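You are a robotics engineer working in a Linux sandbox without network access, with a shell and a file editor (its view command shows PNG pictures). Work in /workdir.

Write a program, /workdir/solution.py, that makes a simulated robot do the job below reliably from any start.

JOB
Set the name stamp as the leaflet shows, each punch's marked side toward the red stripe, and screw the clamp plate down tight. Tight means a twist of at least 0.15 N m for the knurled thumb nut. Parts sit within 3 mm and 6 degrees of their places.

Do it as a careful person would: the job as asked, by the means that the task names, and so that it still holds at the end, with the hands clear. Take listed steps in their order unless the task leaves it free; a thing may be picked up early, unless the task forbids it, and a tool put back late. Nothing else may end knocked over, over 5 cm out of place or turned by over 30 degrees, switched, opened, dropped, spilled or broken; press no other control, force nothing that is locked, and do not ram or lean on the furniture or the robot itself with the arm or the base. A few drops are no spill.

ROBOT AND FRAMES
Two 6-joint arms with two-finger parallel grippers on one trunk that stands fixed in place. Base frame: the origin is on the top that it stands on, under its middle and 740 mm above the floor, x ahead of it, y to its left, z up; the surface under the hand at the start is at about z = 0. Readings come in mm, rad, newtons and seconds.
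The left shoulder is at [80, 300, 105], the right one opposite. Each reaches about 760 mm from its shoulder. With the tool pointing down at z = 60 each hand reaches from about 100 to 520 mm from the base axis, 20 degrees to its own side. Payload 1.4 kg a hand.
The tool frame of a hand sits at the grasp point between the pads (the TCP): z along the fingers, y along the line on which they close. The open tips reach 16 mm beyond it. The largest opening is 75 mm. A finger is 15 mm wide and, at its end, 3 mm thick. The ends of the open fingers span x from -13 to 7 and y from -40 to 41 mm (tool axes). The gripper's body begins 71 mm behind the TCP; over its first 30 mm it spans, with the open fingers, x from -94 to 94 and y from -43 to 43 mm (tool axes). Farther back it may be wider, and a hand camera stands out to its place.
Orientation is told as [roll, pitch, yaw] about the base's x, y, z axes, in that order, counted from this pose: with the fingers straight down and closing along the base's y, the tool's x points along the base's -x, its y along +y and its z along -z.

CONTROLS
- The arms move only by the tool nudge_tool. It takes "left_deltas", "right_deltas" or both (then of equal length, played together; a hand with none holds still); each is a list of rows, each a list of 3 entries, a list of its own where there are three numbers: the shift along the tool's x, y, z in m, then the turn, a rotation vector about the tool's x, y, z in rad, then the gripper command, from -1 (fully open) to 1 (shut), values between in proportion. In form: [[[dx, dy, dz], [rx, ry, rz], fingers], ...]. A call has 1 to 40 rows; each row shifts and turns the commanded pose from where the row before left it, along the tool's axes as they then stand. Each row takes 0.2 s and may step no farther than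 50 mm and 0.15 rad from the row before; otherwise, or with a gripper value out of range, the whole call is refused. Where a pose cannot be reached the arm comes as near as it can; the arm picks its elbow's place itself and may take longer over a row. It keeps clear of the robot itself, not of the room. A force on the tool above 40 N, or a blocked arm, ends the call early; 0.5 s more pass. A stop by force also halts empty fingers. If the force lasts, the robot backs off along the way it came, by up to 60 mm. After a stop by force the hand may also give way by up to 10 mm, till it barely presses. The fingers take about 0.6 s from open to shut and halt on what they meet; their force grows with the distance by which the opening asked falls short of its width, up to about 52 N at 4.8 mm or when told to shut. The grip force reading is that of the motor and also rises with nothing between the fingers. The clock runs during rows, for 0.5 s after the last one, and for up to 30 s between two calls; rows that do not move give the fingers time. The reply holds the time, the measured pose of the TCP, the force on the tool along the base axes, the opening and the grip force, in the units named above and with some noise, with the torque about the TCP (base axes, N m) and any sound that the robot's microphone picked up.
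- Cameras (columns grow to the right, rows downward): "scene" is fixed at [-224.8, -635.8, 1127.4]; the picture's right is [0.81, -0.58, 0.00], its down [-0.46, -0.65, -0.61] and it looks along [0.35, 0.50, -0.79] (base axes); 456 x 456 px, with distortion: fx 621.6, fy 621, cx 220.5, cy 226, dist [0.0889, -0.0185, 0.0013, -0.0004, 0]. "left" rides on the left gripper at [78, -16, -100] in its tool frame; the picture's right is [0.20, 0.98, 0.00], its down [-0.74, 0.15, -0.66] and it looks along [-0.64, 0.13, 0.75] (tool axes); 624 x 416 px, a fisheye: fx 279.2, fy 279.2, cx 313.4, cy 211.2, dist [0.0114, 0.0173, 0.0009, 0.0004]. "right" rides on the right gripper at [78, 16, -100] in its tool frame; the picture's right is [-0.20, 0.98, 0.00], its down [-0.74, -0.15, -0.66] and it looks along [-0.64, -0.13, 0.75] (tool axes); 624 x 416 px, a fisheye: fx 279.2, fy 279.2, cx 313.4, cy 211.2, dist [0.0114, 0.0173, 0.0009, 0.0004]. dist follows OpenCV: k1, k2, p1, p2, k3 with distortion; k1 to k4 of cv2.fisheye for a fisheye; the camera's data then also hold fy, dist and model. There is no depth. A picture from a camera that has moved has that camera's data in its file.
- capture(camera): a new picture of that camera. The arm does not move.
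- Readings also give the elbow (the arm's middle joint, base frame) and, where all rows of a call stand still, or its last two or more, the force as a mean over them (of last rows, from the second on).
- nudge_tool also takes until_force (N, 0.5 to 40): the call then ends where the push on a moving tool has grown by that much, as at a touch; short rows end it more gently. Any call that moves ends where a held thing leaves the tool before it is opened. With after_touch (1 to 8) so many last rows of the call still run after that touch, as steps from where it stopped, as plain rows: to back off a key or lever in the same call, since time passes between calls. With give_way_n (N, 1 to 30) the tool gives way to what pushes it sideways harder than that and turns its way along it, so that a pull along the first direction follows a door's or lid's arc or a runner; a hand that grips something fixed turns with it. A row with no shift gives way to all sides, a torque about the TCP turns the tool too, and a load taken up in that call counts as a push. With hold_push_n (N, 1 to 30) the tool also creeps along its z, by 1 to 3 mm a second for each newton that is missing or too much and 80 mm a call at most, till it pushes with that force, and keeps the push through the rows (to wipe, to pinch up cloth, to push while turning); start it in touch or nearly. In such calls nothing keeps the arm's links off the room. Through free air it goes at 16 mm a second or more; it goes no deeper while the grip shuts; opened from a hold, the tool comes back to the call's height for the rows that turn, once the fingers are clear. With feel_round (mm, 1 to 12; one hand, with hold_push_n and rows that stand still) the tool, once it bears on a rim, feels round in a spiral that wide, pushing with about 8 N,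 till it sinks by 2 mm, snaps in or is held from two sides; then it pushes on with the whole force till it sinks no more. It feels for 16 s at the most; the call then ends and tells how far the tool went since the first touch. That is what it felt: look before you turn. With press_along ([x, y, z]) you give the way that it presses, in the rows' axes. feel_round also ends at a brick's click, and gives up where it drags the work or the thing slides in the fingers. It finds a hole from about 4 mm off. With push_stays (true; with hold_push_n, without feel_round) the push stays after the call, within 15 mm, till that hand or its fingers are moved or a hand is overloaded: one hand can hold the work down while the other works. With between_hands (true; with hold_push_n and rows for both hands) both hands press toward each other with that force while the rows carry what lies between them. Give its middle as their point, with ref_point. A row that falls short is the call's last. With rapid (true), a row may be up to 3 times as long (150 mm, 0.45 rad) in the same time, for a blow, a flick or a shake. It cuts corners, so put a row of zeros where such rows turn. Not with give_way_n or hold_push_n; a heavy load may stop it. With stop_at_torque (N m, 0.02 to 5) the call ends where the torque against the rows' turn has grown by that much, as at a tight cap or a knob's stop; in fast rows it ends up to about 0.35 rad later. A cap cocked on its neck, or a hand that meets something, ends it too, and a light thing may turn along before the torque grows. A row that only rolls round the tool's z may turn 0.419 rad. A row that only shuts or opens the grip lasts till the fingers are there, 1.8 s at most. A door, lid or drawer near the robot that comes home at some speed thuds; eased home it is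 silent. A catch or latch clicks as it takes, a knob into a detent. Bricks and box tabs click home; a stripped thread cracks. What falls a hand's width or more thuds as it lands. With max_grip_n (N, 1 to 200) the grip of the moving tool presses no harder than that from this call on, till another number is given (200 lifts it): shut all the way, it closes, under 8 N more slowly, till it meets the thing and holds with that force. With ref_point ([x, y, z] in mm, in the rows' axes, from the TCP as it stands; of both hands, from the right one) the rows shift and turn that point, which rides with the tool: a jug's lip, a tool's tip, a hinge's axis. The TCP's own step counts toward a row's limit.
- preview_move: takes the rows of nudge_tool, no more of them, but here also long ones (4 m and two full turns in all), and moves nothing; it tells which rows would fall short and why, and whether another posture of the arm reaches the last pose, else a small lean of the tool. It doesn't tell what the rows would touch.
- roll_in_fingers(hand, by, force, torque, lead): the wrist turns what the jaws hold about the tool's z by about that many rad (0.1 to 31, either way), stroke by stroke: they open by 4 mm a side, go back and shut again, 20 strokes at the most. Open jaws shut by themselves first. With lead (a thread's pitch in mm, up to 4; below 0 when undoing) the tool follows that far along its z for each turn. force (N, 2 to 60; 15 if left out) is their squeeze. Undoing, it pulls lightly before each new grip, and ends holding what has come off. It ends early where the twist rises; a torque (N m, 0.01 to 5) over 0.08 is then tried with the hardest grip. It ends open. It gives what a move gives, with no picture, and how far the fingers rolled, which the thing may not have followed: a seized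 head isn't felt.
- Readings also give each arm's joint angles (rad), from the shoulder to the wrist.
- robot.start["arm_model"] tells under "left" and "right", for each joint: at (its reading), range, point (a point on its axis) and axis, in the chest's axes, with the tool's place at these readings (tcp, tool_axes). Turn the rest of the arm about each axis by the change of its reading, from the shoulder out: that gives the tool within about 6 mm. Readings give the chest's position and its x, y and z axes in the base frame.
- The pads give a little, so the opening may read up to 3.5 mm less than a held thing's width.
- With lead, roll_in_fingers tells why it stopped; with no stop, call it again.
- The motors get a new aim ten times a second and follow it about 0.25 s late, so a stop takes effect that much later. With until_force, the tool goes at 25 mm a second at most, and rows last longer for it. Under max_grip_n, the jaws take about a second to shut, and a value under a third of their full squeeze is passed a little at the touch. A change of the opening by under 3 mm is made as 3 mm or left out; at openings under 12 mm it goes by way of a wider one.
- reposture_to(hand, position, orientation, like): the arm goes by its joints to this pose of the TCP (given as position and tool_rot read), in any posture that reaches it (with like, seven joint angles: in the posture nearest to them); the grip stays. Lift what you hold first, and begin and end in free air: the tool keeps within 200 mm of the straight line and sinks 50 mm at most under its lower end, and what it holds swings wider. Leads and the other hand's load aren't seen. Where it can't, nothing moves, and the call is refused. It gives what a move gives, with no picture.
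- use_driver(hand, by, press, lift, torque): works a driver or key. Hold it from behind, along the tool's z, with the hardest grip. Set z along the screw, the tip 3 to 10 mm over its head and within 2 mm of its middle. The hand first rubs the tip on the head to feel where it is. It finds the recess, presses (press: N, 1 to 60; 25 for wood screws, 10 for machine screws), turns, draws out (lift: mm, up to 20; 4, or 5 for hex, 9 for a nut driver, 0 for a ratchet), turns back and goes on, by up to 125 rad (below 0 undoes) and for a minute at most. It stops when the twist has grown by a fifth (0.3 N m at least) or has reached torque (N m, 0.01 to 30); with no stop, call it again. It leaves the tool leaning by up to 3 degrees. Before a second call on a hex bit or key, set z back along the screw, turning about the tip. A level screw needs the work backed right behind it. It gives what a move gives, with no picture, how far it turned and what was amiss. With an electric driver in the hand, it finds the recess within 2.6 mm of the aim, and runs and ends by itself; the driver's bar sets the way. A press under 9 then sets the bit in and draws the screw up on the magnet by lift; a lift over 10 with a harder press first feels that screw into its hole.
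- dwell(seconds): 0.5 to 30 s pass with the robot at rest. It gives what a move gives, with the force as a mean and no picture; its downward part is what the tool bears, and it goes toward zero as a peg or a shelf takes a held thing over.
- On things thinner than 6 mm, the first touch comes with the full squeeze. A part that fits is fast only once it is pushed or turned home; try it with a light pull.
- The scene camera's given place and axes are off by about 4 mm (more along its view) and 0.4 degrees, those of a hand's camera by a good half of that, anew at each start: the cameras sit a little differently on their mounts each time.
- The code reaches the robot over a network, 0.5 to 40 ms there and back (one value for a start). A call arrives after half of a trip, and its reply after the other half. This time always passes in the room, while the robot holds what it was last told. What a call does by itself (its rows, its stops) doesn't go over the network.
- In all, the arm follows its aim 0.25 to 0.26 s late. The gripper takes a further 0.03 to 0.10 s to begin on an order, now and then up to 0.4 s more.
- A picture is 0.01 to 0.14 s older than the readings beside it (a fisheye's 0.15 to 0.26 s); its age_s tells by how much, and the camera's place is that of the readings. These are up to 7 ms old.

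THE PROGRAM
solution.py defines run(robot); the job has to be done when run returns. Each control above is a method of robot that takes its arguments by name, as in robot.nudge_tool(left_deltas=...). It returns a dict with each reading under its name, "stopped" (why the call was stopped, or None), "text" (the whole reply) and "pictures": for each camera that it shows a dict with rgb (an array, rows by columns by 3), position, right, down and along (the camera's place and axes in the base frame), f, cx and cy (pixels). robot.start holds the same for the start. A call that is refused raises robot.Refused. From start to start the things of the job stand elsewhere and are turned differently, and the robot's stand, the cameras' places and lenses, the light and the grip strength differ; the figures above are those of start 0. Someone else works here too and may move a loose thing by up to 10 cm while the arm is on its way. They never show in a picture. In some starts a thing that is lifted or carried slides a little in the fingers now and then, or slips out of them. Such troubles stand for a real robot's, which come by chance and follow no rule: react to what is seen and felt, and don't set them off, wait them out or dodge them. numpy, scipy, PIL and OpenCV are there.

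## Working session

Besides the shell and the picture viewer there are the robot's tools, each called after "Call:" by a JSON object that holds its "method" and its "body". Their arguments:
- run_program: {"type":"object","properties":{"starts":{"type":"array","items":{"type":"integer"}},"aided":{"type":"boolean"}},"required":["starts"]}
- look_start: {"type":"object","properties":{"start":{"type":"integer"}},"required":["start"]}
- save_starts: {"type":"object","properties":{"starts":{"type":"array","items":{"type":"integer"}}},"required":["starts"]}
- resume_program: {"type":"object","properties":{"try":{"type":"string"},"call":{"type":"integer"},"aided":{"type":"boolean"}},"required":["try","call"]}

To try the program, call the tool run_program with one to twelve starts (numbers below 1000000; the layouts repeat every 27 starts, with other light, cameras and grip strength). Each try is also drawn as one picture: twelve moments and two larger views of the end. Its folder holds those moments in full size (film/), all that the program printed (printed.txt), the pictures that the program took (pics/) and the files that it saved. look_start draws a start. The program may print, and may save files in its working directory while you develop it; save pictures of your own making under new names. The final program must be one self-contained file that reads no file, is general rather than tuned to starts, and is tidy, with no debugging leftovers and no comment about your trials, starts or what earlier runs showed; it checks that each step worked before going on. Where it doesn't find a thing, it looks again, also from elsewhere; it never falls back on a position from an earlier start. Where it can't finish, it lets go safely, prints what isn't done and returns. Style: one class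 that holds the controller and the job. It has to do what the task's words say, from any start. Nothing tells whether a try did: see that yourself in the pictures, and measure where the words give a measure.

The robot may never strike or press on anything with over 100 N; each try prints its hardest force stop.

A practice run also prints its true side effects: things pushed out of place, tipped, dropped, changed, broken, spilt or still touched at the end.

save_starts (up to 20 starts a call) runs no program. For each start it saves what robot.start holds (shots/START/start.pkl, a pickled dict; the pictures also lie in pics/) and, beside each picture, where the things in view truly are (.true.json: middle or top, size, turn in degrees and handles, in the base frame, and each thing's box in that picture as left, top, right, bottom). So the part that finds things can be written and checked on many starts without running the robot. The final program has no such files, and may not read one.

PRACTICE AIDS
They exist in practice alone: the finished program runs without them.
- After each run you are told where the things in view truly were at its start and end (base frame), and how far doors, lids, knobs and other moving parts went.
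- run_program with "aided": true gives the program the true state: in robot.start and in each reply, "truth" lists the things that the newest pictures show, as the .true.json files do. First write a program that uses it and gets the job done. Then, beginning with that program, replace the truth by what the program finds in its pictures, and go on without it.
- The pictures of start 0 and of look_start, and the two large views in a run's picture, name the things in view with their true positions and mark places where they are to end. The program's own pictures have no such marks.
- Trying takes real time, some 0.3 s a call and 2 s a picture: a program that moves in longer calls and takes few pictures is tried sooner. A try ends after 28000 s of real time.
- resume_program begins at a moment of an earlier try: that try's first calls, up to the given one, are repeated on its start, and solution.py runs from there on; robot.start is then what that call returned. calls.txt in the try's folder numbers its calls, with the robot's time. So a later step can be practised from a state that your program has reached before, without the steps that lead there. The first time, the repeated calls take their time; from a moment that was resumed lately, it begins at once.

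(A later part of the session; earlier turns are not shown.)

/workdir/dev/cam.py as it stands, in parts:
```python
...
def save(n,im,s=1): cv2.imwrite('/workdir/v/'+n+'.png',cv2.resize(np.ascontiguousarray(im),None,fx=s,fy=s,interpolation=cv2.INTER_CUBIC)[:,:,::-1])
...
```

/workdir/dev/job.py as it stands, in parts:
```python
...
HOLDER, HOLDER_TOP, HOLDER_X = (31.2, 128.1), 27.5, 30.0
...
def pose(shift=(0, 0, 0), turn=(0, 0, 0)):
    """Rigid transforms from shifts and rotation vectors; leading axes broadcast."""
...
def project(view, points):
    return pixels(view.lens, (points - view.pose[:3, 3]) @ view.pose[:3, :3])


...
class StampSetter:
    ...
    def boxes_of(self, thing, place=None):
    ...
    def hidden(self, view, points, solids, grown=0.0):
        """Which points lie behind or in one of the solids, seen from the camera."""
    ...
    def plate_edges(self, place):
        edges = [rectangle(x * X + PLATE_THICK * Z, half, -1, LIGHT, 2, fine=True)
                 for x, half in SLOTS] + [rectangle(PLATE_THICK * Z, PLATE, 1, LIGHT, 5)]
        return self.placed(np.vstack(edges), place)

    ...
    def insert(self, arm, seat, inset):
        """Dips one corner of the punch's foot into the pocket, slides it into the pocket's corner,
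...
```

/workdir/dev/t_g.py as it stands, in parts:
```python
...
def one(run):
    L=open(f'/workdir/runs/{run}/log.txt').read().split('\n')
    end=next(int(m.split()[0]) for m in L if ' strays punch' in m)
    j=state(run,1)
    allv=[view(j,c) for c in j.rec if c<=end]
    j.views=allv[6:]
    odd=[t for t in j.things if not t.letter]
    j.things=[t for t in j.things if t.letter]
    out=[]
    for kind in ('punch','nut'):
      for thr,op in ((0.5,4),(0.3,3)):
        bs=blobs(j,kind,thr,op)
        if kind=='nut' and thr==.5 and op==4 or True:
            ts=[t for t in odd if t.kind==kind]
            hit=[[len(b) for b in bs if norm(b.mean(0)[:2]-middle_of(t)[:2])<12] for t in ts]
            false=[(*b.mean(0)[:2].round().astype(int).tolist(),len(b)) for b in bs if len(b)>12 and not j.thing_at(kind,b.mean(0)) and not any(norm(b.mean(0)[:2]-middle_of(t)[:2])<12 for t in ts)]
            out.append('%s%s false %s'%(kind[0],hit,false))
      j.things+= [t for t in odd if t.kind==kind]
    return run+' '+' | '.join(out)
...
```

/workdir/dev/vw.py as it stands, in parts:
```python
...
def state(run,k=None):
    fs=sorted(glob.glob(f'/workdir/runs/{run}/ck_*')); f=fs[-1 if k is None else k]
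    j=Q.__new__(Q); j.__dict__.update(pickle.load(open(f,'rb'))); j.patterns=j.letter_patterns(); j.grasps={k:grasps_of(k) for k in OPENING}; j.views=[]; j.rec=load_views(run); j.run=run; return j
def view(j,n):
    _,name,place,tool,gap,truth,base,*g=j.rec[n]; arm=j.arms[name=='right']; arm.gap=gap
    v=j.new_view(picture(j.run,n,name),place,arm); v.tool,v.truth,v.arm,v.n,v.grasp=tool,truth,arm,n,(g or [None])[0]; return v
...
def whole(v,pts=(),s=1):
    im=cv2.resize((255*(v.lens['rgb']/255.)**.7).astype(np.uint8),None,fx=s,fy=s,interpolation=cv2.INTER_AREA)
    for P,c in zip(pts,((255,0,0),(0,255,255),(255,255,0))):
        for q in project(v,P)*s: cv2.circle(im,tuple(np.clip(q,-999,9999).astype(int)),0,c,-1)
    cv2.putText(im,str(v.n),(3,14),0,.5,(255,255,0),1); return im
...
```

```bash
cd /workdir && cat dev/harness.py; cat dev/rp.py; cat dev/off.py; grep -n -A46 "def lay_plate" src/h_job.py; grep -n -A24 "def find_plate" src/f_search.py; grep -n -A14 "def survey" src/h_job.py; grep -n -A8 "def miss" src/g_handle.py; grep -n "plate_is_landmark" src/*.py
```

```text
# ---- development harness ----
import sys, os, pickle, time, traceback, json, resource
np.set_printoptions(precision=2, suppress=True, linewidth=250)


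class Proxy:
    def __init__(s, robot, n=0):
        s.r, s.n, s.start, s.Refused, s.clock, s.truth = robot, n, robot.start, robot.Refused, 0, None

    def __getattr__(s, name):
        f = getattr(s.r, name)

        def call(**k):
            s.n += 1
            if s.clock > LIMIT:
                raise TimeoutError("time limit of the harness")
            r = f(**k)
            s.clock = r.get("clock", s.clock)
            if r.get("truth"):
                s.truth = r["truth"]
            for line in r["text"].split("\n"):
                if "sound" in line or "heard" in line or "out of reach" in line or "stopped" in line:
                    print("%d %.0f   !! %s" % (s.n, s.clock, line[:200]), file=open("log.txt", "a"))
            return r
        return call


class Dev(StampSetter):
    count = -1

    def say(s, *a):
        print(getattr(s.robot, "n", 0), "%.0f" % getattr(s.robot, "clock", 0), *a, file=open("log.txt", "a"))

    def look(s, arm):
        v = super().look(arm)
        if not v.sure or norm(v.fit.six[:3]) > 5 or v.fit.share < .7:
            s.say("   view", arm.name, "sure" if v.sure else "UNSURE", "%.2f" % v.fit.share, v.fit.good.sum(), v.fit.six * [1, 1, 1, 57, 57, 57])
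        pickle.dump((s.robot.n, arm.name, v.pose, s.tool(arm), arm.gap, s.robot.truth, s.base, arm.held and arm.held.grasp), open("views.pkl", "ab"))
        return v

    def learn_lead(s, arm, joints):
        pickle.dump((s.robot.n, arm.name, arm.aim.copy(), arm.q.copy(), arm.way.copy(), joints.copy(), sys._getframe(2).f_code.co_name, arm.held and arm.held.kind), open("leads.pkl", "ab"))
        super().learn_lead(arm, joints)

    def attempt(s, task, *a):
        s.count += 1
        state = {k: v for k, v in s.__dict__.items() if k not in ("robot", "views", "patterns", "grasps", "mount_camera")}
        state["arms"] = [SimpleNamespace(**{**arm.__dict__, "window": SimpleNamespace(lens={k: v for k, v in arm.window.lens.items() if k != "rgb"}, margin=arm.window.margin)}) for arm in s.arms]
        pickle.dump(state, open("ck_%02d_%d.pkl" % (s.count, s.robot.n), "wb"))
        s.say("==", task, "real %.0f cpu %.0f MB %d" % (time.time() - T0, time.process_time(), resource.getrusage(0).ru_maxrss // 1024))
        return super().attempt(task, *a)


T0 = time.time()


def run(robot):
    try:
        if RESUME:
            s = Scenario.__new__(Scenario)
            s.__dict__.update(pickle.load(open(RESUME, "rb")))
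            s.robot, s.views = Proxy(robot, int(RESUME[:-4].split("_")[-1])), []
            s.patterns, s.grasps = s.letter_patterns(), {kind: grasps_of(kind) for kind in OPENING}
            s.count -= 1
            s.mount_camera = lambda arm: None
        else:
            s = Scenario(Proxy(robot))
        s.work()
        s.say("END real %.0f cpu %.0f" % (time.time() - T0, time.process_time()))
    except TimeoutError:
        print("cut by the harness")
    except Exception:
        print(traceback.format_exc(), file=open("log.txt", "a"))
        raise


Scenario, LIMIT, RESUME = Dev, 3800, None
import sys,pickle,time; sys.path.insert(0,'/workdir/dev')
from job import *
import cam
np.set_printoptions(precision=2,suppress=True,linewidth=200)
def replay(run,st):
    log=pickle.load(open(f'runs/{run}/log.pkl','rb')); T={}
    for x in log:
        if x[0]=='pic':
            for t in x[2].get('truth') or []: T[t['name'],tuple(t['centre'])]=t
    T=list(T.values()); pl=[t for t in T if t['name']=='clamp plate'][0]['centre']; o=np.array([pl[0]+85,pl[1],0])
    j=StampSetter(SimpleNamespace(start=pickle.load(open(f'shots/{st}/start.pkl','rb')))); j.base=pose(-o+[6,-5,0])
    for t in T: t['c']=np.array(t['centre'])-o
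    for arm in j.arms: j.mount_camera(arm)
    V=[]
    for x in log:
        if x[0]=='mv':
            arm=j.arms[x[1]=='right']; j.read(arm,x[3]); s=arm.side; c=x[2]; aim=np.array([-s*c[0],c[1],c[2],c[3],-s*(c[4]-np.pi/2),-s*c[5]]); arm.way=np.sign(aim-arm.q)
        elif x[1]!='scene':
            arm=j.arms[x[1]=='right']; v=j.new_view(x[2]['pictures'][x[1]],None,arm); v.fit=j.register(arm,v); v.arm=arm; V.append(v)
    return j,T,V
if __name__=='__main__':
  for run,st in(('007_start0',0),('007_start14',14),('007_start25',25)):
    t0=time.time(); j,T,V=replay(run,st); t1=time.time()
    print(run,'t',(t1-t0)/len(V),'share',np.percentile([v.fit.share for v in V],[0,10,50]),'unsure',[i for i,v in enumerate(V) if not v.sure],'innov',np.percentile([norm(v.fit.six[:3]) for v in V],[50,90,100]),np.percentile([norm(v.fit.six[3:])*1e3 for v in V],[50,90,100]))
    P=[t for t in T if 'punch' in t['name'] and not t['tilt']]; false=[]
    for v in V:
        for l,p,c in j.letters_in(v):
            t=min(P,key=lambda t:norm(t['c'][:2]-p[:2,3]))
            if norm(t['c'][:2]-p[:2,3])<4: t.setdefault('o',[]).append((l,c,*(p[:2,3]-t['c'][:2]),(np.degrees(heading(p))-t['yaw']+90)%180-90,norm(v.pose[:3,3]-p[:3,3]))); t.setdefault('r',[]).append((v.pose[:3,3],p[:3,3]+FACE_Z*Z,c))
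            elif l not in 'ELK' or abs(p[0,3]+19)>4: false.append((round(float(c),2),l,p[:2,3].round().tolist()))
    print('t',(time.time()-t1)/len(V),'false',sorted(false)[::-1][:8])
    for t in P:
        o=t.get('o',[]); g=np.array([x[1:] for x in o if x[1]>.8]).reshape(-1,5)
        r=[x for x in t.get('r',[]) if x[2]>.94]; A=np.eye(3)*1e-6; b=np.zeros(3)
        for e,p,c in r: d=(p-e)/norm(p-e); Q=np.eye(3)-np.outer(d,d); A+=Q; b+=Q@p
        x=np.linalg.solve(A,b); print(t['c'],''.join(x[0] for x in o),*( (g.std(0)[1:4],) if len(g) else ()),x-t['c']*[1,1,0] if np.linalg.eigvalsh(A)[0]>.4 else '')
# offline planner test on the true layouts
import sys,pickle,time; sys.path[:0]=['/workdir/dev','/workdir']
from job import *
from tr import truth
np.set_printoptions(precision=2,suppress=True,linewidth=200)
class O(StampSetter):
    verbose=False
    def say(s,*a):
        if s.verbose: print(*a)
    def pick(s,arm,thing,grasp): arm.held=thing; thing.grasp=inv(grasp); s.n+=1; s.n+=100*thing.askew
    def put(s,arm,place):
        t=arm.held; t.pose=place; arm.held=None; t.askew=False
        if t.kind=='nut': t.pose=pose((*place[:2,3],9.2))
        if t.kind=='punch' and place[2,2]>.9 and not t.letter: t.letter=t.true; t.sided=True; t.pose=place@turned(Z,np.pi*s.random.integers(2))
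    def insert(s,arm,seat,i): return True
    def release(s,arm,place,o): arm.held.pose,arm.held=place,None
    def look(s,arm): return None
    def measure(s,v,p): return True
    def start_nut(s,a,b,side): a.held.seat=side; a.held.pose=b; a.held=None
    def tighten(s,*a): pass
    def permitted(s,a,t): return True
    def search(s,*a): raise RuntimeError('search')
def build(st,seed=0):
    T=truth(st); pl=[t for t in T if t['name']=='clamp plate'][0]['centre']; o=np.array([pl[0]+85,pl[1],0])
    j=O(SimpleNamespace(start=pickle.load(open(f'/workdir/shots/{st}/start.pkl','rb')))); j.base=pose(-o); j.n=0
    pic=j.robot.start['pictures']['scene']; v=j.new_view(pic,j.base@camera_pose(pic))
    P=plane(np.arange(150,300,2),np.arange(-450,450,2),6); Lg=sample(v.channels[LIGHT],project(v,P)); wood=np.median(Lg[8:15]); I=np.clip(Lg/wood-1.35,-.25,.25)
    p=best_place(P,I,[(1,8,0,8,213),(-1,-8,0,8,213),(-1,8,228,8,15),(-1,8,-228,8,15)],np.radians(np.arange(-14,14.1,.5)))
    j.leaflet=SimpleNamespace(pose=p@turned(Y,LEAFLET_LEAN),half=210)
    L=list(map(str,np.random.default_rng(seed).permutation(list('DIVRASHABRASS'))))
    for t in T:
        c=np.array(t['centre'])-o
        if 'punch' in t['name']:
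            tilt={0:(0,0),90:(0,90),100:(99,0)}[t['tilt']]
            p=max((pose((*c[:2],j.ground(c)),np.radians(t['yaw']+(90 if t['tilt']==90 else 0)+f)*Z)@resting('punch',[tilt])[0] for f in(0,180)),key=lambda p:p[:2,2]@(np.sign(c[:2])*(abs(c[:2])>MAT)))
            th=j.new_thing('punch',p); th.true=str(L.pop()) if 'letter' in t['name'] else 'E'
            if not t['tilt']: th.letter=th.true; th.sided=True
            j.things.append(th)
        if 'nut' in t['name']:
            j.things.append(j.new_thing('nut',pose((*c[:2],9.2)) if not t['tilt'] else pose((*c[:2],0),np.pi/2*Z)@resting('nut',[(40,0)])[0]))
    return j,L
if __name__=='__main__':
  for st in map(int,sys.argv[1:]):
    j,L=build(st); t0=time.time(); out=[]
    for seat in SEATS:
        n=j.n
        try: j.set_punch(seat); out.append(j.n-n)
        except RuntimeError as e: out.append(str(e)[-12:]); 
    try:
        n=j.n; a=j.fetch('plate',None,lambda r:np.array([j.effort(arm,j.holder@pose(HOLDER_TOP*Z)@j.grasps['plate'].poses) for arm in j.arms])); a.held=None; j.plate.pose=j.holder@pose(HOLDER_TOP*Z); out.append(('P',j.n-n))
        for s in(1,-1): n=j.n; j.screw_nut(s); out.append(j.n-n)
    except RuntimeError as e: out.append(str(e))
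    print(st,L,out,j.n,'%.0fs'%(time.time()-t0),[(t.pose[:3,3].round().tolist(),t.pose[:3,2].round(1).tolist()) for t in j.lost],flush=True)
85:    def lay_plate(self):
86-        self.check_lines()
87-        plate, goal, grasps = self.plate, self.holder @ pose(HOLDER_TOP * Z), self.grasps["plate"]
88-        unsuited = np.where((grasps.leans >= 15) & (grasps.drawbacks == 0), 0, np.inf)
89-        finish = np.array([self.effort(arm, goal @ grasps.poses) + unsuited for arm in self.arms])
90-        arm = self.fetch("plate", None, lambda relief: finish)
91-
92-        def at(height, shift=(0, 0)):
93-            return pose((*shift, height)) @ goal @ inv(plate.grasp)
94-
95-        def higher_end(place):
96-            return moved(inv(goal) @ place, [-STUD_Y * Y, STUD_Y * Y])[:, 2].max()
97-
98-        def watch(view):
99-            if not self.watch_plate(view, arm):
100-                raise RuntimeError("the plate is not seen in the fingers")
101-            return higher_end(plate.pose)
102-
103-        watch(self.look(arm))
104-        for _ in range(5):
105-            watch(self.hover(arm, at(0)))
106-            self.descend(arm, at(23), within=0.6, lever=STUD_Y)
107-            self.glide(arm, at(15), step=1.5, free=False)
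108-            circling = [at(15 - turn / 3, 2 * np.array([np.cos(turn), np.sin(turn)]))
109-                        for turn in np.linspace(0, 6 * np.pi, 30)]
110-            self.drive(arm, self.links_for(arm, np.array(circling), margin=0), free=False)
111-            if watch(self.look(arm)) < 13.5:
112-                self.glide(arm, at(1), step=2, free=False, push=(0, 0, -2))
113-                if watch(self.look(arm)) < 10:
114-                    break
115-        else:
116-            raise RuntimeError("the plate does not go over the punches and studs")
117-        self.release(arm, goal, 75)
118-        place, match = self.fit_plate([self.look(arm)], goal, (0.5, 0.5, 4, 0.02, 0.03, 0.005))
119-        self.say("   laid", twist(inv(goal) @ place) * [1, 1, 1, 57, 57, 57], "%.2f" % match)  # DBG
120-        if match < 0.5 or higher_end(place) > 8:
121-            self.lose(plate, "does not lie on the holder")
122-        plate.seat, self.plate_is_landmark = "holder", True
123-
124-    def stroke_of(self, arm, stud, grasp):
125-        """The stud's pose turned to where an arm's clockwise stroke begins, and its angle."""
126-        starts = stud @ turned(Z, -0.05 * np.arange(126))
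127-        rolls = self.links_for(arm, starts @ pose(STUD_TOP * Z) @ grasp, margin=0.1)[:, 5]
128-        if np.isnan(rolls).all():
129-            return stud, 0.0
130-        first = np.nanargmin(rolls)
131-        return starts[first], 0.05 * (np.isnan(np.roll(rolls, -first)).argmax() - 1)
45:    def find_plate(self):
46-        """Finds the plate as a long grey patch, or else where it was last, or on the holder."""
47-        self.look_over(self.plate.pose[:3, 3], 260)
48-        points = plane(np.arange(-260, 261, 3), np.arange(-460, 461, 3), REST_TOP)
49-        open_ground = (abs(points - self.holder[:3, 3])[..., :2] > np.add(HOLDER, 8)).any(-1)
50-        grey = self.colourless(points) * open_ground * self.before_leaflet(points)
51-        patch = best_place(points, grey, [(2, 0, 0, *PLATE), (-1, 0, 0, *np.add(PLATE, 20))],
52-                           np.radians(range(-90, 90, 2)))
53-        lies = grid((MAT_TOP, REST_TOP, 30, 45), (0, np.pi), (-0.35, 0, 0.35))
54-        for rough in (patch, self.plate.pose, self.holder):
55-            views, fits = self.close_views(rough[:3, 3]), []
56-            for height, turn, tilt in lies:
57-                place = pose((*rough[:2, 3], height), (heading(rough) + turn) * Z) @ turned(Y, tilt)
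58-                place, _ = self.fit_plate(views, place, (6, 6, 6, 0.15, 0.08, 0.05), (18, 10, 5))
59-                fits.append(self.fit_plate(views, place, (2, 2, 2, 0.05, 0.02, 0.02), (5, 3, 2)))
60-            place, match = max(fits, key=lambda fit: fit[1])
61-            self.say("  find plate", len(views), twist(rough) * [1, 1, 1, 57, 57, 57], twist(place) * [1, 1, 1, 57, 57, 57], np.array([f[1] for f in fits]))  # DBG
62-            if match > 0.65:
63-                self.plate.pose, self.plate.askew = place, False
64-                return
65-        raise RuntimeError("the plate is not found")
66-
67-    def outlooks(self, arm):
68-        """Many safe poses from which an arm can look around: their link angles, and the share of
69-        the station's edges that each shows."""
4:    def survey(self):
5-        for arm in self.arms:
6-            self.park(arm)
7-        self.find_station()
8-        for arm in self.arms:
9-            self.calibrate(arm)
10-        self.look_over(np.zeros(2), 500)
11-        self.find_leaflet()
12-        self.note_strays(np.zeros(2), 500)
13-        self.surveyed = True
14-
15-    def entry(self, seat, inset, height, tilt):
16-        """A punch over its pocket: its foot's leading corner lies so far inside the pocket's corner
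17-        and so high over the rim, and the punch is tilted about that corner by a share of TILT."""
18-        shift = pose((*np.broadcast_to(inset, 2), POCKET_DEPTH + height))
130:    def miss(self, thing):
131-        self.forget(thing)
132-        self.lost.append(thing)
133-        self.plate_is_landmark &= thing is not self.plate
134-
135-    def lose(self, thing, why):
136-        self.miss(thing)
137-        raise RuntimeError(f"the {thing.kind} {why}")
138-
src/c_motion.py:12:        self.plate_is_landmark = True
src/d_vision.py:182:        if self.plate_is_landmark:
src/d_vision.py:196:            self.plate_is_landmark = False
src/g_handle.py:133:        self.plate_is_landmark &= thing is not self.plate
src/g_handle.py:180:            self.plate_is_landmark = False
src/h_job.py:122:        plate.seat, self.plate_is_landmark = "holder", True
```

```bash
cd /workdir && grep -H " laid " runs/*/log.txt | sed 's/runs\///; s/\/log.txt//' | cut -c1-130 | tail -90; grep -H -c "find plate" runs/*/log.txt | grep -v ":0"; cat runs/044_start228/pics/465_left.json | head -c 900
```

```text
021_start0:240 478    laid [ 0.17  0.29  0.59 -0.09 -0.41  0.14] 0.95
022_start40:472 918    laid [-0.98  0.78  4.25  0.75  0.33 -0.  ] 0.63
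022_start41:673 1376    laid [-0.45  0.14  4.21  1.42  2.05  0.55] 0.58
022_start46:495 996    laid [-0.74 -0.15  4.08 -1.4   0.21 -0.68] 0.57
022_start47:538 1113    laid [-0.4   0.19  4.49  0.99  1.35  0.14] 0.63
022_start49:452 861    laid [-1.3   0.26  3.82  1.61 -0.86  0.36] 0.56
022_start62:423 824    laid [-1.04  0.24  3.85  1.56  0.68  0.19] 0.64
022_start63:810 1599    laid [-0.64  0.22  3.27  1.19  1.05 -0.05] 0.60
022_start64:496 945    laid [-0.96  0.12  4.01  1.56 -0.71  0.33] 0.60
022_start65:433 863    laid [-0.9   0.33  4.15  1.53 -0.83  0.41] 0.67
024_start0:84 159    laid [ 0.54  0.65  0.18 -0.15 -0.83  0.05] 0.96
024_start12:78 148    laid [-0.57  0.89  3.03  0.78  0.13  0.4 ] 0.71
024_start21:81 147    laid [-1.21 -0.67  1.98 -0.6  -0.4  -0.19] 0.80
024_start23:76 151    laid [-0.72 -0.14  4.07 -1.18  3.13 -0.3 ] 0.68
024_start5:95 185    laid [0.32 0.11 1.87 1.13 1.24 0.4 ] 0.77
024_start7:89 170    laid [-0.34  0.37  2.32  0.79  0.49  0.64] 0.75
025_start27:644 1114    laid [-0.09  0.04  1.39  0.19 -0.44 -0.41] 0.79
025_start28:421 799    laid [-0.83  0.37  4.5   1.12  0.38  0.2 ] 0.68
025_start32:473 888    laid [-0.71 -0.04  3.49  1.43  0.75  0.52] 0.62
025_start34:412 779    laid [-0.59  0.08  3.39  1.23  1.2   0.23] 0.61
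025_start39:439 837    laid [-1.03  0.55  4.36  1.28 -0.69  0.26] 0.63
025_start43:460 841    laid [-0.77  0.61  3.54  0.78  0.4   0.08] 0.61
025_start50:437 791    laid [-0.44 -0.71  4.14 -1.19  1.57 -0.19] 0.62
026_start48:465 809    laid [-1.3  -0.65  4.01 -1.16 -0.66 -0.31] 0.61
026_start56:479 891    laid [-0.48 -0.08  3.39  1.54  0.84  0.63] 0.63
026_start57:461 828    laid [-1.42 -0.53  4.44 -1.39 -2.11 -0.28] 0.63
026_start58:528 1014    laid [-1.3   0.23  4.03  1.45 -1.38  0.22] 0.66
026_start60:552 1093    laid [-1.05  0.11  3.76  1.59 -0.98  0.44] 0.60
026_start68:689 1330    laid [-0.38 -0.03  2.88  1.18  1.81  0.16] 0.63
026_start71:440 828    laid [-0.91 -0.56  4.86 -0.86  1.09 -0.32] 0.67
026_start72:526 988    laid [-0.56  0.18  3.94  1.82 -0.2   0.53] 0.56
026_start73:618 1116    laid [-1.23 -0.03  4.64 -1.12  0.89 -0.52] 0.51
027_start103:439 795    laid [-1.16  0.96  4.23  1.16 -0.83  0.12] 0.71
027_start106:519 1021    laid [-0.31  0.13  3.2   1.06  1.27  0.5 ] 0.65
027_start89:446 850    laid [-0.87  0.24  4.53  1.37 -1.12  0.36] 0.67
027_start90:463 850    laid [-0.93  0.07  3.42  1.54  0.44  0.7 ] 0.54
027_start91:476 890    laid [-1.    0.1   3.97  1.56  0.41  0.16] 0.69
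027_start94:500 911    laid [-0.79  0.11  3.88  1.41  0.03  0.35] 0.60
029_start101:555 1092    laid [-1.11  0.11  2.87  0.99  0.59  0.25] 0.64
030_start104:442 823    laid [-0.9  -0.25  4.21 -1.16  0.6  -0.32] 0.68
030_start107:496 966    laid [-0.76  0.32  4.73  1.29  2.42  0.08] 0.72
030_start81:442 826    laid [-0.31  0.39  3.44  0.77  1.52  0.03] 0.62
030_start82:396 754    laid [-1.16  0.32  3.8   1.5   0.03  0.16] 0.70
030_start86:438 830    laid [-1.08  0.16  3.79  1.49  0.11  0.24] 0.69
030_start88:433 856    laid [-0.57  0.19  4.5   1.62  1.76  0.17] 0.67
030_start93:395 748    laid [-1.15  0.03  3.86  1.52 -0.81  0.37] 0.58
030_start96:618 1187    laid [-0.73 -0.01  3.78  1.41  0.75  0.2 ] 0.66
030_start97:437 813    laid [-0.98 -0.07  3.03  1.52 -0.39  0.33] 0.62
031_start108:634 1152    laid [-0.88  0.7   3.56  1.04 -0.1   0.15] 0.70
031_start109:635 1147    laid [-1.29  0.04  4.15  1.41 -0.66  0.17] 0.67
031_start112:760 1363    laid [-0.73 -0.09  3.14  1.42  0.63  0.62] 0.64
031_start114:1210 2272    laid [-0.53  0.1   2.15 -0.76  1.31 -0.54] 0.67
031_start122:911 1785    laid [-1.17  0.12  4.    1.34  1.88  0.22] 0.65
032_start125:687 1228    laid [-0.21 -0.21  3.89 -0.64  3.58 -0.36] 0.60
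033_start110:643 1161    laid [-0.43 -0.22  3.33  1.33  2.45  0.53] 0.63
035_start136:1028 1962    laid [-1.1   0.79  4.63  1.36 -1.33  0.22] 0.67
035_start142:718 1336    laid [-0.74  0.05  3.76  1.3   1.75  0.4 ] 0.63
036_start135:702 1250    laid [-0.23  0.43  1.87  0.37 -0.23  0.14] 0.73
036_start140:864 1654    laid [-1.14  0.33  4.1   1.27 -0.43  0.33] 0.67
036_start147:656 1211    laid [-1.27  0.17  3.95  1.46 -0.58  0.29] 0.64
036_start151:688 1265    laid [-0.78  0.24  3.64  1.52  0.45  0.31] 0.66
036_start156:736 1302    laid [-0.92 -0.06  4.32 -1.64 -0.03 -0.5 ] 0.55
036_start158:1043 1925    laid [-1.25 -0.4   4.5  -1.22 -1.93 -0.34] 0.59
036_start159:788 1427    laid [-0.66 -0.23  4.   -1.49  0.94 -0.72] 0.59
036_start161:805 1469    laid [-1.31 -0.02  3.66  1.57 -0.48  0.18] 0.63
040_start204:490 918    laid [0.01 0.15 3.34 1.41 2.55 0.44] 0.60
040_start207:477 900    laid [-0.77  0.03  3.98  1.57  0.16  0.49] 0.56
040_start210:442 769    laid [-0.5  -0.15  3.91 -1.86 -0.42 -0.61] 0.61
040_start224:398 734    laid [-0.92  0.19  3.93  1.57 -1.25  0.45] 0.58
runs/021_start0/log.txt:5
runs/021_start12/log.txt:9
runs/021_start16/log.txt:11
runs/027_start101/log.txt:7
runs/029_start101/log.txt:2
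runs/031_start108/log.txt:5
runs/031_start109/log.txt:5
runs/031_start110/log.txt:9
runs/031_start111/log.txt:5
runs/031_start112/log.txt:5
runs/031_start114/log.txt:7
runs/031_start122/log.txt:6
runs/031_start125/log.txt:20
runs/032_start125/log.txt:3
runs/033_start110/log.txt:2
runs/034_start114/log.txt:1
runs/035_start136/log.txt:1
{"position": [297.3, 155.1, 160.8], "right": [0.9646, 0.254, -0.0699], "down": [0.1993, -0.5301, 0.8242], "along": [0.1723, -0.8091, -0.562], "f": 279.2, "cx": 313.4, "cy": 211.2, "fy": 279.2, "dist": [0.0114, 0.0173, 0.0009, 0.0004], "model": "fisheye", "age_s": 0.221}
```

```bash
cd /workdir && cat dev/vw.py; cat dev/t_pl.py | head -40; ls runs/040_start207 | head -50 | tr '\n' ' '; ls runs/040_start207/pics | tail -5; grep -h "find plate" runs/03[1-5]*/log.txt | cut -c1-260 | head -30
```

```text
import sys,pickle,glob,json,time; sys.path[:0]=['/workdir/dev','/workdir']
from job import *
import cam
from PIL import Image
np.set_printoptions(precision=2,suppress=True,linewidth=220)
class Q(StampSetter):
    def say(s,*a): print(*a)
def load_views(run):
    out={}; f=open(f'/workdir/runs/{run}/views.pkl','rb')
    while True:
        try: r=pickle.load(f); out[r[0]]=r
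        except EOFError: return out
def picture(run,n,name):
    caps=[int(l.split()[0]) for l in open(f'/workdir/runs/{run}/calls.txt') if 'capture' in l]
    fs=sorted((f for f in glob.glob(f'/workdir/runs/{run}/pics/*.png') if not f.split('/')[-1].startswith('000')),key=lambda f:int(f.split('/')[-1].split('_')[0]))
    f=fs[caps.index(n)-len(caps)][:-4]; assert f.endswith(name),(f,len(fs),len(caps)); p=json.load(open(f+'.json')); p['rgb']=np.array(Image.open(f+'.png').convert('RGB')); return p
def state(run,k=None):
    fs=sorted(glob.glob(f'/workdir/runs/{run}/ck_*')); f=fs[-1 if k is None else k]
    j=Q.__new__(Q); j.__dict__.update(pickle.load(open(f,'rb'))); j.patterns=j.letter_patterns(); j.grasps={k:grasps_of(k) for k in OPENING}; j.views=[]; j.rec=load_views(run); j.run=run; return j
def view(j,n):
    _,name,place,tool,gap,truth,base,*g=j.rec[n]; arm=j.arms[name=='right']; arm.gap=gap
    v=j.new_view(picture(j.run,n,name),place,arm); v.tool,v.truth,v.arm,v.n,v.grasp=tool,truth,arm,n,(g or [None])[0]; return v
def crop(v,at,r=45,s=3,pts=(),img=None,text=None):
    u=project(v,np.array([at],float))[0].round().astype(int) if len(at)==3 else np.array(at); u=np.clip(u,0,(623,415))
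    im=(255*(v.lens['rgb']/255.)**.7).astype(np.uint8) if img is None else img
    if im.ndim==2: im=np.dstack([np.clip(im,0,255).astype(np.uint8)]*3)
    im=np.pad(im,((r,r),(r,r),(0,0)))[u[1]:u[1]+2*r,u[0]:u[0]+2*r]; im=cv2.resize(im,None,fx=s,fy=s,interpolation=cv2.INTER_CUBIC)
    for P,c in zip(pts,((255,0,0),(0,255,255),(255,255,0))):
        for q in (project(v,P)-u+r+.5)*s: cv2.circle(im,tuple(np.clip(q,-999,9999).astype(int)),0 if s<4 else 1,c,-1)
    cv2.putText(im,text or str(v.n),(3,14),0,.5,(255,255,0),1); return im
def whole(v,pts=(),s=1):
    im=cv2.resize((255*(v.lens['rgb']/255.)**.7).astype(np.uint8),None,fx=s,fy=s,interpolation=cv2.INTER_AREA)
    for P,c in zip(pts,((255,0,0),(0,255,255),(255,255,0))):
        for q in project(v,P)*s: cv2.circle(im,tuple(np.clip(q,-999,9999).astype(int)),0,c,-1)
    cv2.putText(im,str(v.n),(3,14),0,.5,(255,255,0),1); return im
if __name__=='__main__':
    j=state(sys.argv[1]); ns=[n for n in j.rec if any((int(a.split('-')[0])<=n<=int(a.split('-')[-1])) for a in sys.argv[4:])]
    if sys.argv[2]=='tip': cam.save('a',cam.grid([crop(v,moved(v.tool,[10*Z])[0],70,2) for v in (view(j,n) for n in ns)],int(sys.argv[3])))
    else: cam.save('a',cam.grid([whole(view(j,n),s=float(sys.argv[2])) for n in ns],int(sys.argv[3])))
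import sys; sys.path.insert(0,'dev')
from vw import *
j=state('031_start125',-3)
j.views=[view(j,n) for n in j.rec if 683<=n<=705]
for v in j.views: v.sure=True
print([t for t in j.views[0].truth if 'plate' in str(t.get('name'))] if j.views[0].truth else None)
rough=pose((2.5,-7,33))
views=j.close_views(rough[:3,3]); print([v.n for v in views])
res=[]
for x,h,tilt in grid((-10,0,10),(25,33,41),(-1.1,-.9,-.7,-.5)):
    place=pose((x,-7,h))@turned(Y,tilt)
    place,_=j.fit_plate(views,place,(6,6,6,.15,.08,.05),(18,10,5))
    place,m=j.fit_plate(views,place,(2,2,2,.05,.02,.02),(5,3,2))
    print(x,h,tilt,twist(place)*[1,1,1,57,57,57],round(m,2))
calls.txt ck_00_0.pkl ck_01_67.pkl ck_02_86.pkl ck_03_107.pkl ck_04_127.pkl ck_05_148.pkl ck_06_186.pkl ck_07_215.pkl ck_08_233.pkl ck_09_274.pkl ck_10_307.pkl ck_11_340.pkl ck_12_378.pkl ck_13_413.pkl ck_14_450.pkl ck_15_477.pkl ck_16_550.pkl ck_17_695.pkl film film.png leads.pkl log.txt pics printed.txt solution.py views.pkl 677_right.png
683_right.json
683_right.png
696_right.json
696_right.png
434 789   find plate 3 [-71.   -4.   19.4   0.    0.    0. ] [-70.09  -1.89  19.56  -0.04   0.38  -0.3 ] [0.98 0.98 0.98 0.84 0.84 0.84 0.98 0.98 0.98 0.84 0.84 0.84 0.98 0.98 0.98 0.84 0.84 0.84 0.47 0.98 0.98 0.84 0.84 0.41]
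477 872   find plate 3 [-26.    5.   19.4   0.    0.    0. ] [-22.78   3.9   24.14   0.05  -9.12   0.01] [0.98 0.98 0.64 0.56 0.84 0.84 0.98 0.98 0.64 0.53 0.84 0.84 0.98 0.98 0.53 0.5  0.84 0.84 0.98 0.98 0.28 0.23 0.84 0.84]
518 942   find plate 3 [-65.   -4.   19.4   0.    0.    0. ] [-65.88  -3.04  20.13   0.08  -0.16   0.68] [0.98 0.98 0.6  0.55 0.83 0.84 0.98 0.98 0.61 0.55 0.83 0.84 0.98 0.98 0.59 0.55 0.83 0.84 0.32 0.98 0.91 0.77 0.83 0.29]
564 1030   find plate 3 [-26.   14.   19.4   0.    0.    0. ] [-21.79   7.1   24.13   0.01  -9.53   0.09] [0.99 0.99 0.32 0.32 0.84 0.84 0.99 0.99 0.99 0.84 0.84 0.84 0.99 0.99 0.98 0.84 0.84 0.84 0.99 0.99 0.93 0.68 0.84 0.84]
605 1102   find plate 3 [-68.  -13.   19.4   0.    0.    0. ] [-69.03 -10.76  19.6    0.01   0.28   0.96] [0.99 0.99 0.61 0.57 0.85 0.85 0.99 0.99 0.61 0.57 0.85 0.85 0.99 0.99 0.61 0.57 0.85 0.85 0.98 0.99 0.6  0.57 0.85 0.85]
452 832   find plate 3 [-35.    8.   19.4   0.    0.    0. ] [-32.72   7.91  16.44  -0.22  12.49  -1.17] [0.99 0.99 0.99 0.84 0.84 0.84 0.98 0.99 0.99 0.84 0.84 0.83 0.97 0.99 0.99 0.84 0.84 0.83 0.47 0.99 0.99 0.84 0.84 0.43]
489 893   find plate 3 [-86.   -1.   19.4   0.    0.    0. ] [-87.09   0.84  19.74  -0.02   0.22  -0.05] [0.99 0.99 0.99 0.84 0.84 0.84 0.99 0.99 0.99 0.84 0.84 0.84 0.99 0.99 0.99 0.84 0.84 0.84 0.99 0.99 0.97 0.83 0.84 0.84]
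527 967   find plate 3 [-38.    2.   19.4   0.    0.    0. ] [-38.58   1.38  17.13   0.2   14.21   0.6 ] [0.98 0.98 0.98 0.84 0.84 0.84 0.98 0.98 0.98 0.84 0.84 0.84 0.27 0.98 0.98 0.84 0.84 0.27 0.26 0.98 0.98 0.84 0.84 0.26]
568 1038   find plate 3 [-86.   -1.   19.4   0.    0.    0. ] [-86.34  -0.46  19.52  -0.07  -0.03   0.15] [0.98 0.98 0.98 0.85 0.85 0.85 0.98 0.98 0.98 0.85 0.85 0.85 0.98 0.98 0.98 0.85 0.85 0.85 0.27 0.98 0.37 0.36 0.85 0.25]
608 1104   find plate 3 [-86.   26.   19.4   0.    0.    0. ] [-86.24  25.7   19.87  -0.     0.1    0.13] [0.99 0.99 0.99 0.86 0.86 0.86 0.99 0.99 0.99 0.86 0.86 0.86 0.99 0.99 0.99 0.86 0.86 0.86 0.9  0.99 0.96 0.84 0.86 0.77]
503 943   find plate 3 [-41.   -1.   19.4   0.    0.    0. ] [-41.17  -0.56  17.83  -0.04  16.48   0.13] [0.5  0.98 0.98 0.84 0.84 0.45 0.5  0.98 0.98 0.84 0.84 0.45 0.16 0.98 0.98 0.84 0.84 0.17 0.27 0.27 0.98 0.85 0.26 0.28]
544 1004   find plate 3 [-86.   -1.   19.4   0.    0.    0. ] [-85.05  -1.14  19.24  -0.27   1.48  -0.05] [0.92 0.92 0.92 0.82 0.82 0.82 0.92 0.92 0.92 0.82 0.82 0.82 0.92 0.92 0.92 0.82 0.82 0.82 0.79 0.92 0.93 0.82 0.82 0.72]
580 1063   find plate 3 [-20.   11.   19.4   0.    0.    0. ] [-20.04  10.37  20.69   0.08 -22.35  -0.  ] [0.99 0.99 0.66 0.57 0.85 0.85 0.99 0.99 0.62 0.53 0.85 0.85 0.99 0.98 0.61 0.5  0.85 0.85 0.37 0.99 0.33 0.34 0.85 0.35]
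621 1130   find plate 3 [-23.   14.   19.4   0.    0.    0. ] [-20.41  11.31  19.89  -0.06 -21.47   0.02] [0.98 0.3  0.39 0.36 0.29 0.82 0.98 0.97 0.4  0.37 0.83 0.82 0.98 0.98 0.26 0.34 0.82 0.82 0.98 0.97 0.4  0.39 0.8  0.83]
659 1194   find plate 3 [-23.   11.   19.4   0.    0.    0. ] [-20.54  11.11  20.06  -0.07 -21.44   0.01] [0.98 0.3  0.4  0.37 0.28 0.82 0.98 0.98 0.39 0.37 0.83 0.82 0.98 0.98 0.23 0.31 0.82 0.82 0.98 0.29 0.38 0.35 0.27 0.83]
697 1262   find plate 3 [-20.    8.   19.4   0.    0.    0. ] [-20.07   9.01  19.66   0.01 -21.52   0.02] [0.99 0.28 0.43 0.41 0.26 0.84 0.99 0.99 0.43 0.41 0.84 0.84 0.99 0.99 0.24 0.39 0.84 0.84 0.99 0.99 0.23 0.19 0.84 0.84]
736 1332   find plate 3 [-23.    8.   19.4   0.    0.    0. ] [-20.58   7.16  19.8   -0.18 -21.39   0.05] [0.98 0.98 0.35 0.36 0.83 0.83 0.98 0.98 0.4  0.39 0.83 0.83 0.98 0.98 0.34 0.39 0.83 0.83 0.98 0.58 0.51 0.48 0.48 0.83]
774 1398   find plate 1 [-23.    8.   19.4   0.    0.    0. ] [-20.79   7.04  19.97   0.11 -21.98  -0.06] [0.96 0.64 0.64 0.58 0.59 0.82 0.96 0.79 0.61 0.51 0.64 0.82 0.96 0.96 0.56 0.47 0.82 0.82 0.72 0.62 0.42 0.39 0.53 0.61]
805 1443   find plate 3 [-23.   -1.   19.4   0.    0.    0. ] [-20.7   -1.93  20.01  -0.76 -20.     0.13] [0.98 0.98 0.49 0.46 0.84 0.84 0.98 0.98 0.49 0.47 0.84 0.84 0.98 0.98 0.5  0.47 0.84 0.84 0.98 0.98 0.31 0.32 0.84 0.84]
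560 974   find plate 3 [-71.    5.   19.4   0.    0.    0. ] [-70.39   2.93  19.8    0.02   0.77   0.09] [0.99 0.99 0.99 0.85 0.84 0.84 0.99 0.99 0.99 0.85 0.84 0.84 0.99 0.99 0.99 0.84 0.84 0.84 0.99 0.99 0.88 0.64 0.84 0.84]
597 1046   find plate 2 [-32.  -10.   19.4   0.    0.    0. ] [-33.58  -9.22  15.9    0.04  13.07  -0.13] [0.64 0.98 0.98 0.83 0.83 0.48 0.56 0.98 0.98 0.83 0.83 0.47 0.46 0.98 0.98 0.83 0.83 0.36 0.31 0.98 0.98 0.83 0.83 0.29]
638 1114   find plate 3 [-83.    2.   19.4   0.    0.    0. ] [-83.84   1.34  19.92  -0.06   0.19  -0.62] [0.99 0.99 0.99 0.85 0.85 0.85 0.99 0.99 0.99 0.85 0.85 0.85 0.99 0.99 0.99 0.85 0.85 0.85 0.97 0.99 0.98 0.84 0.85 0.84]
675 1179   find plate 3 [-20.    5.   19.4   0.    0.    0. ] [-18.16   5.45  20.37  -0.08 -23.36   0.  ] [0.9  0.58 0.47 0.45 0.52 0.79 0.9  0.6  0.45 0.41 0.54 0.79 0.9  0.52 0.35 0.31 0.52 0.79 0.9  0.46 0.31 0.31 0.43 0.79]
715 1243   find plate 3 [-23.    8.   19.4   0.    0.    0. ] [-20.37   8.19  20.11  -0.15 -19.68  -0.2 ] [0.99 0.67 0.59 0.52 0.59 0.85 0.99 0.62 0.58 0.51 0.57 0.85 0.99 0.6  0.54 0.41 0.56 0.85 0.99 0.59 0.32 0.32 0.52 0.85]
569 1041   find plate 3 [-38.    8.   19.4   0.    0.    0. ] [-37.73   8.07  16.78  -0.01  14.14   0.29] [0.99 0.99 0.99 0.84 0.84 0.84 0.99 0.99 0.99 0.84 0.84 0.84 0.97 0.99 0.99 0.84 0.84 0.83 0.96 0.99 0.99 0.84 0.84 0.82]
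610 1110   find plate 3 [-86.   -1.   19.4   0.    0.    0. ] [-85.52  -0.28  19.95   0.02   0.12   0.31] [0.99 0.99 0.99 0.86 0.86 0.86 0.99 0.99 0.99 0.86 0.86 0.87 0.99 0.99 0.99 0.86 0.86 0.87 0.97 0.99 0.97 0.86 0.86 0.85]
645 1175   find plate 2 [-32.    2.   19.4   0.    0.    0. ] [-34.14   2.63  16.33  -0.    13.52   0.09] [0.48 0.98 0.98 0.83 0.83 0.45 0.45 0.98 0.98 0.83 0.83 0.44 0.41 0.98 0.98 0.83 0.83 0.37 0.29 0.39 0.9  0.78 0.37 0.28]
688 1246   find plate 3 [-86.   -1.   19.4   0.    0.    0. ] [-85.44   0.44  19.76   0.01   0.15  -0.29] [0.99 0.99 0.99 0.85 0.85 0.85 0.99 0.99 0.99 0.85 0.85 0.85 0.99 0.99 0.99 0.85 0.85 0.85 0.99 0.99 0.99 0.85 0.85 0.85]
730 1322   find plate 1 [-83.   -1.   19.4   0.    0.    0. ] [-83.77   0.76  19.19   0.1    0.48  -0.5 ] [0.78 0.96 0.46 0.44 0.83 0.61 0.96 0.96 0.96 0.83 0.83 0.83 0.96 0.96 0.96 0.83 0.83 0.83 0.94 0.86 0.69 0.66 0.77 0.8 ]
930 1743   find plate 2 [-41.   -7.   19.4   0.    0.    0. ] [-40.79  -5.9   17.68  -0.07  15.56  -0.53] [0.41 0.98 0.33 0.34 0.83 0.39 0.86 0.98 0.98 0.83 0.83 0.78 0.28 0.98 0.98 0.83 0.83 0.26 0.29 0.34 0.72 0.73 0.33 0.28]
```

```bash
cd /workdir && cat > dev/t50.py <<'EOF'
import sys; sys.path.insert(0,'dev')
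from vw import *
out=[]
for run in ['040_start207','026_start73','027_start90','032_start125']:
    j=state(run); n=[int(l.split()[0]) for l in open(f'runs/{run}/log.txt') if ' laid ' in l][-1]
    v=view(j,n); goal=j.holder@pose(HOLDER_TOP*Z)
    e=j.plate_edges(goal)
    boxes=[b for t in j.things if t.kind=='punch' and t.seat for b in j.boxes_of(t)]
    hid=j.hidden(v,e[:,:3],boxes)
    im=whole(v,(e[hid,:3],e[~hid,:3]),s=2.2)
    c=project(v,goal[None,:3,3])[0]*2.2
    x=int(np.clip(c[0]-230,0,im.shape[1]-460)); out.append(im[:640,x:x+460])
cam.save('a',np.hstack(out))
EOF
python3 dev/t50.py
```

```text
(no output)
```

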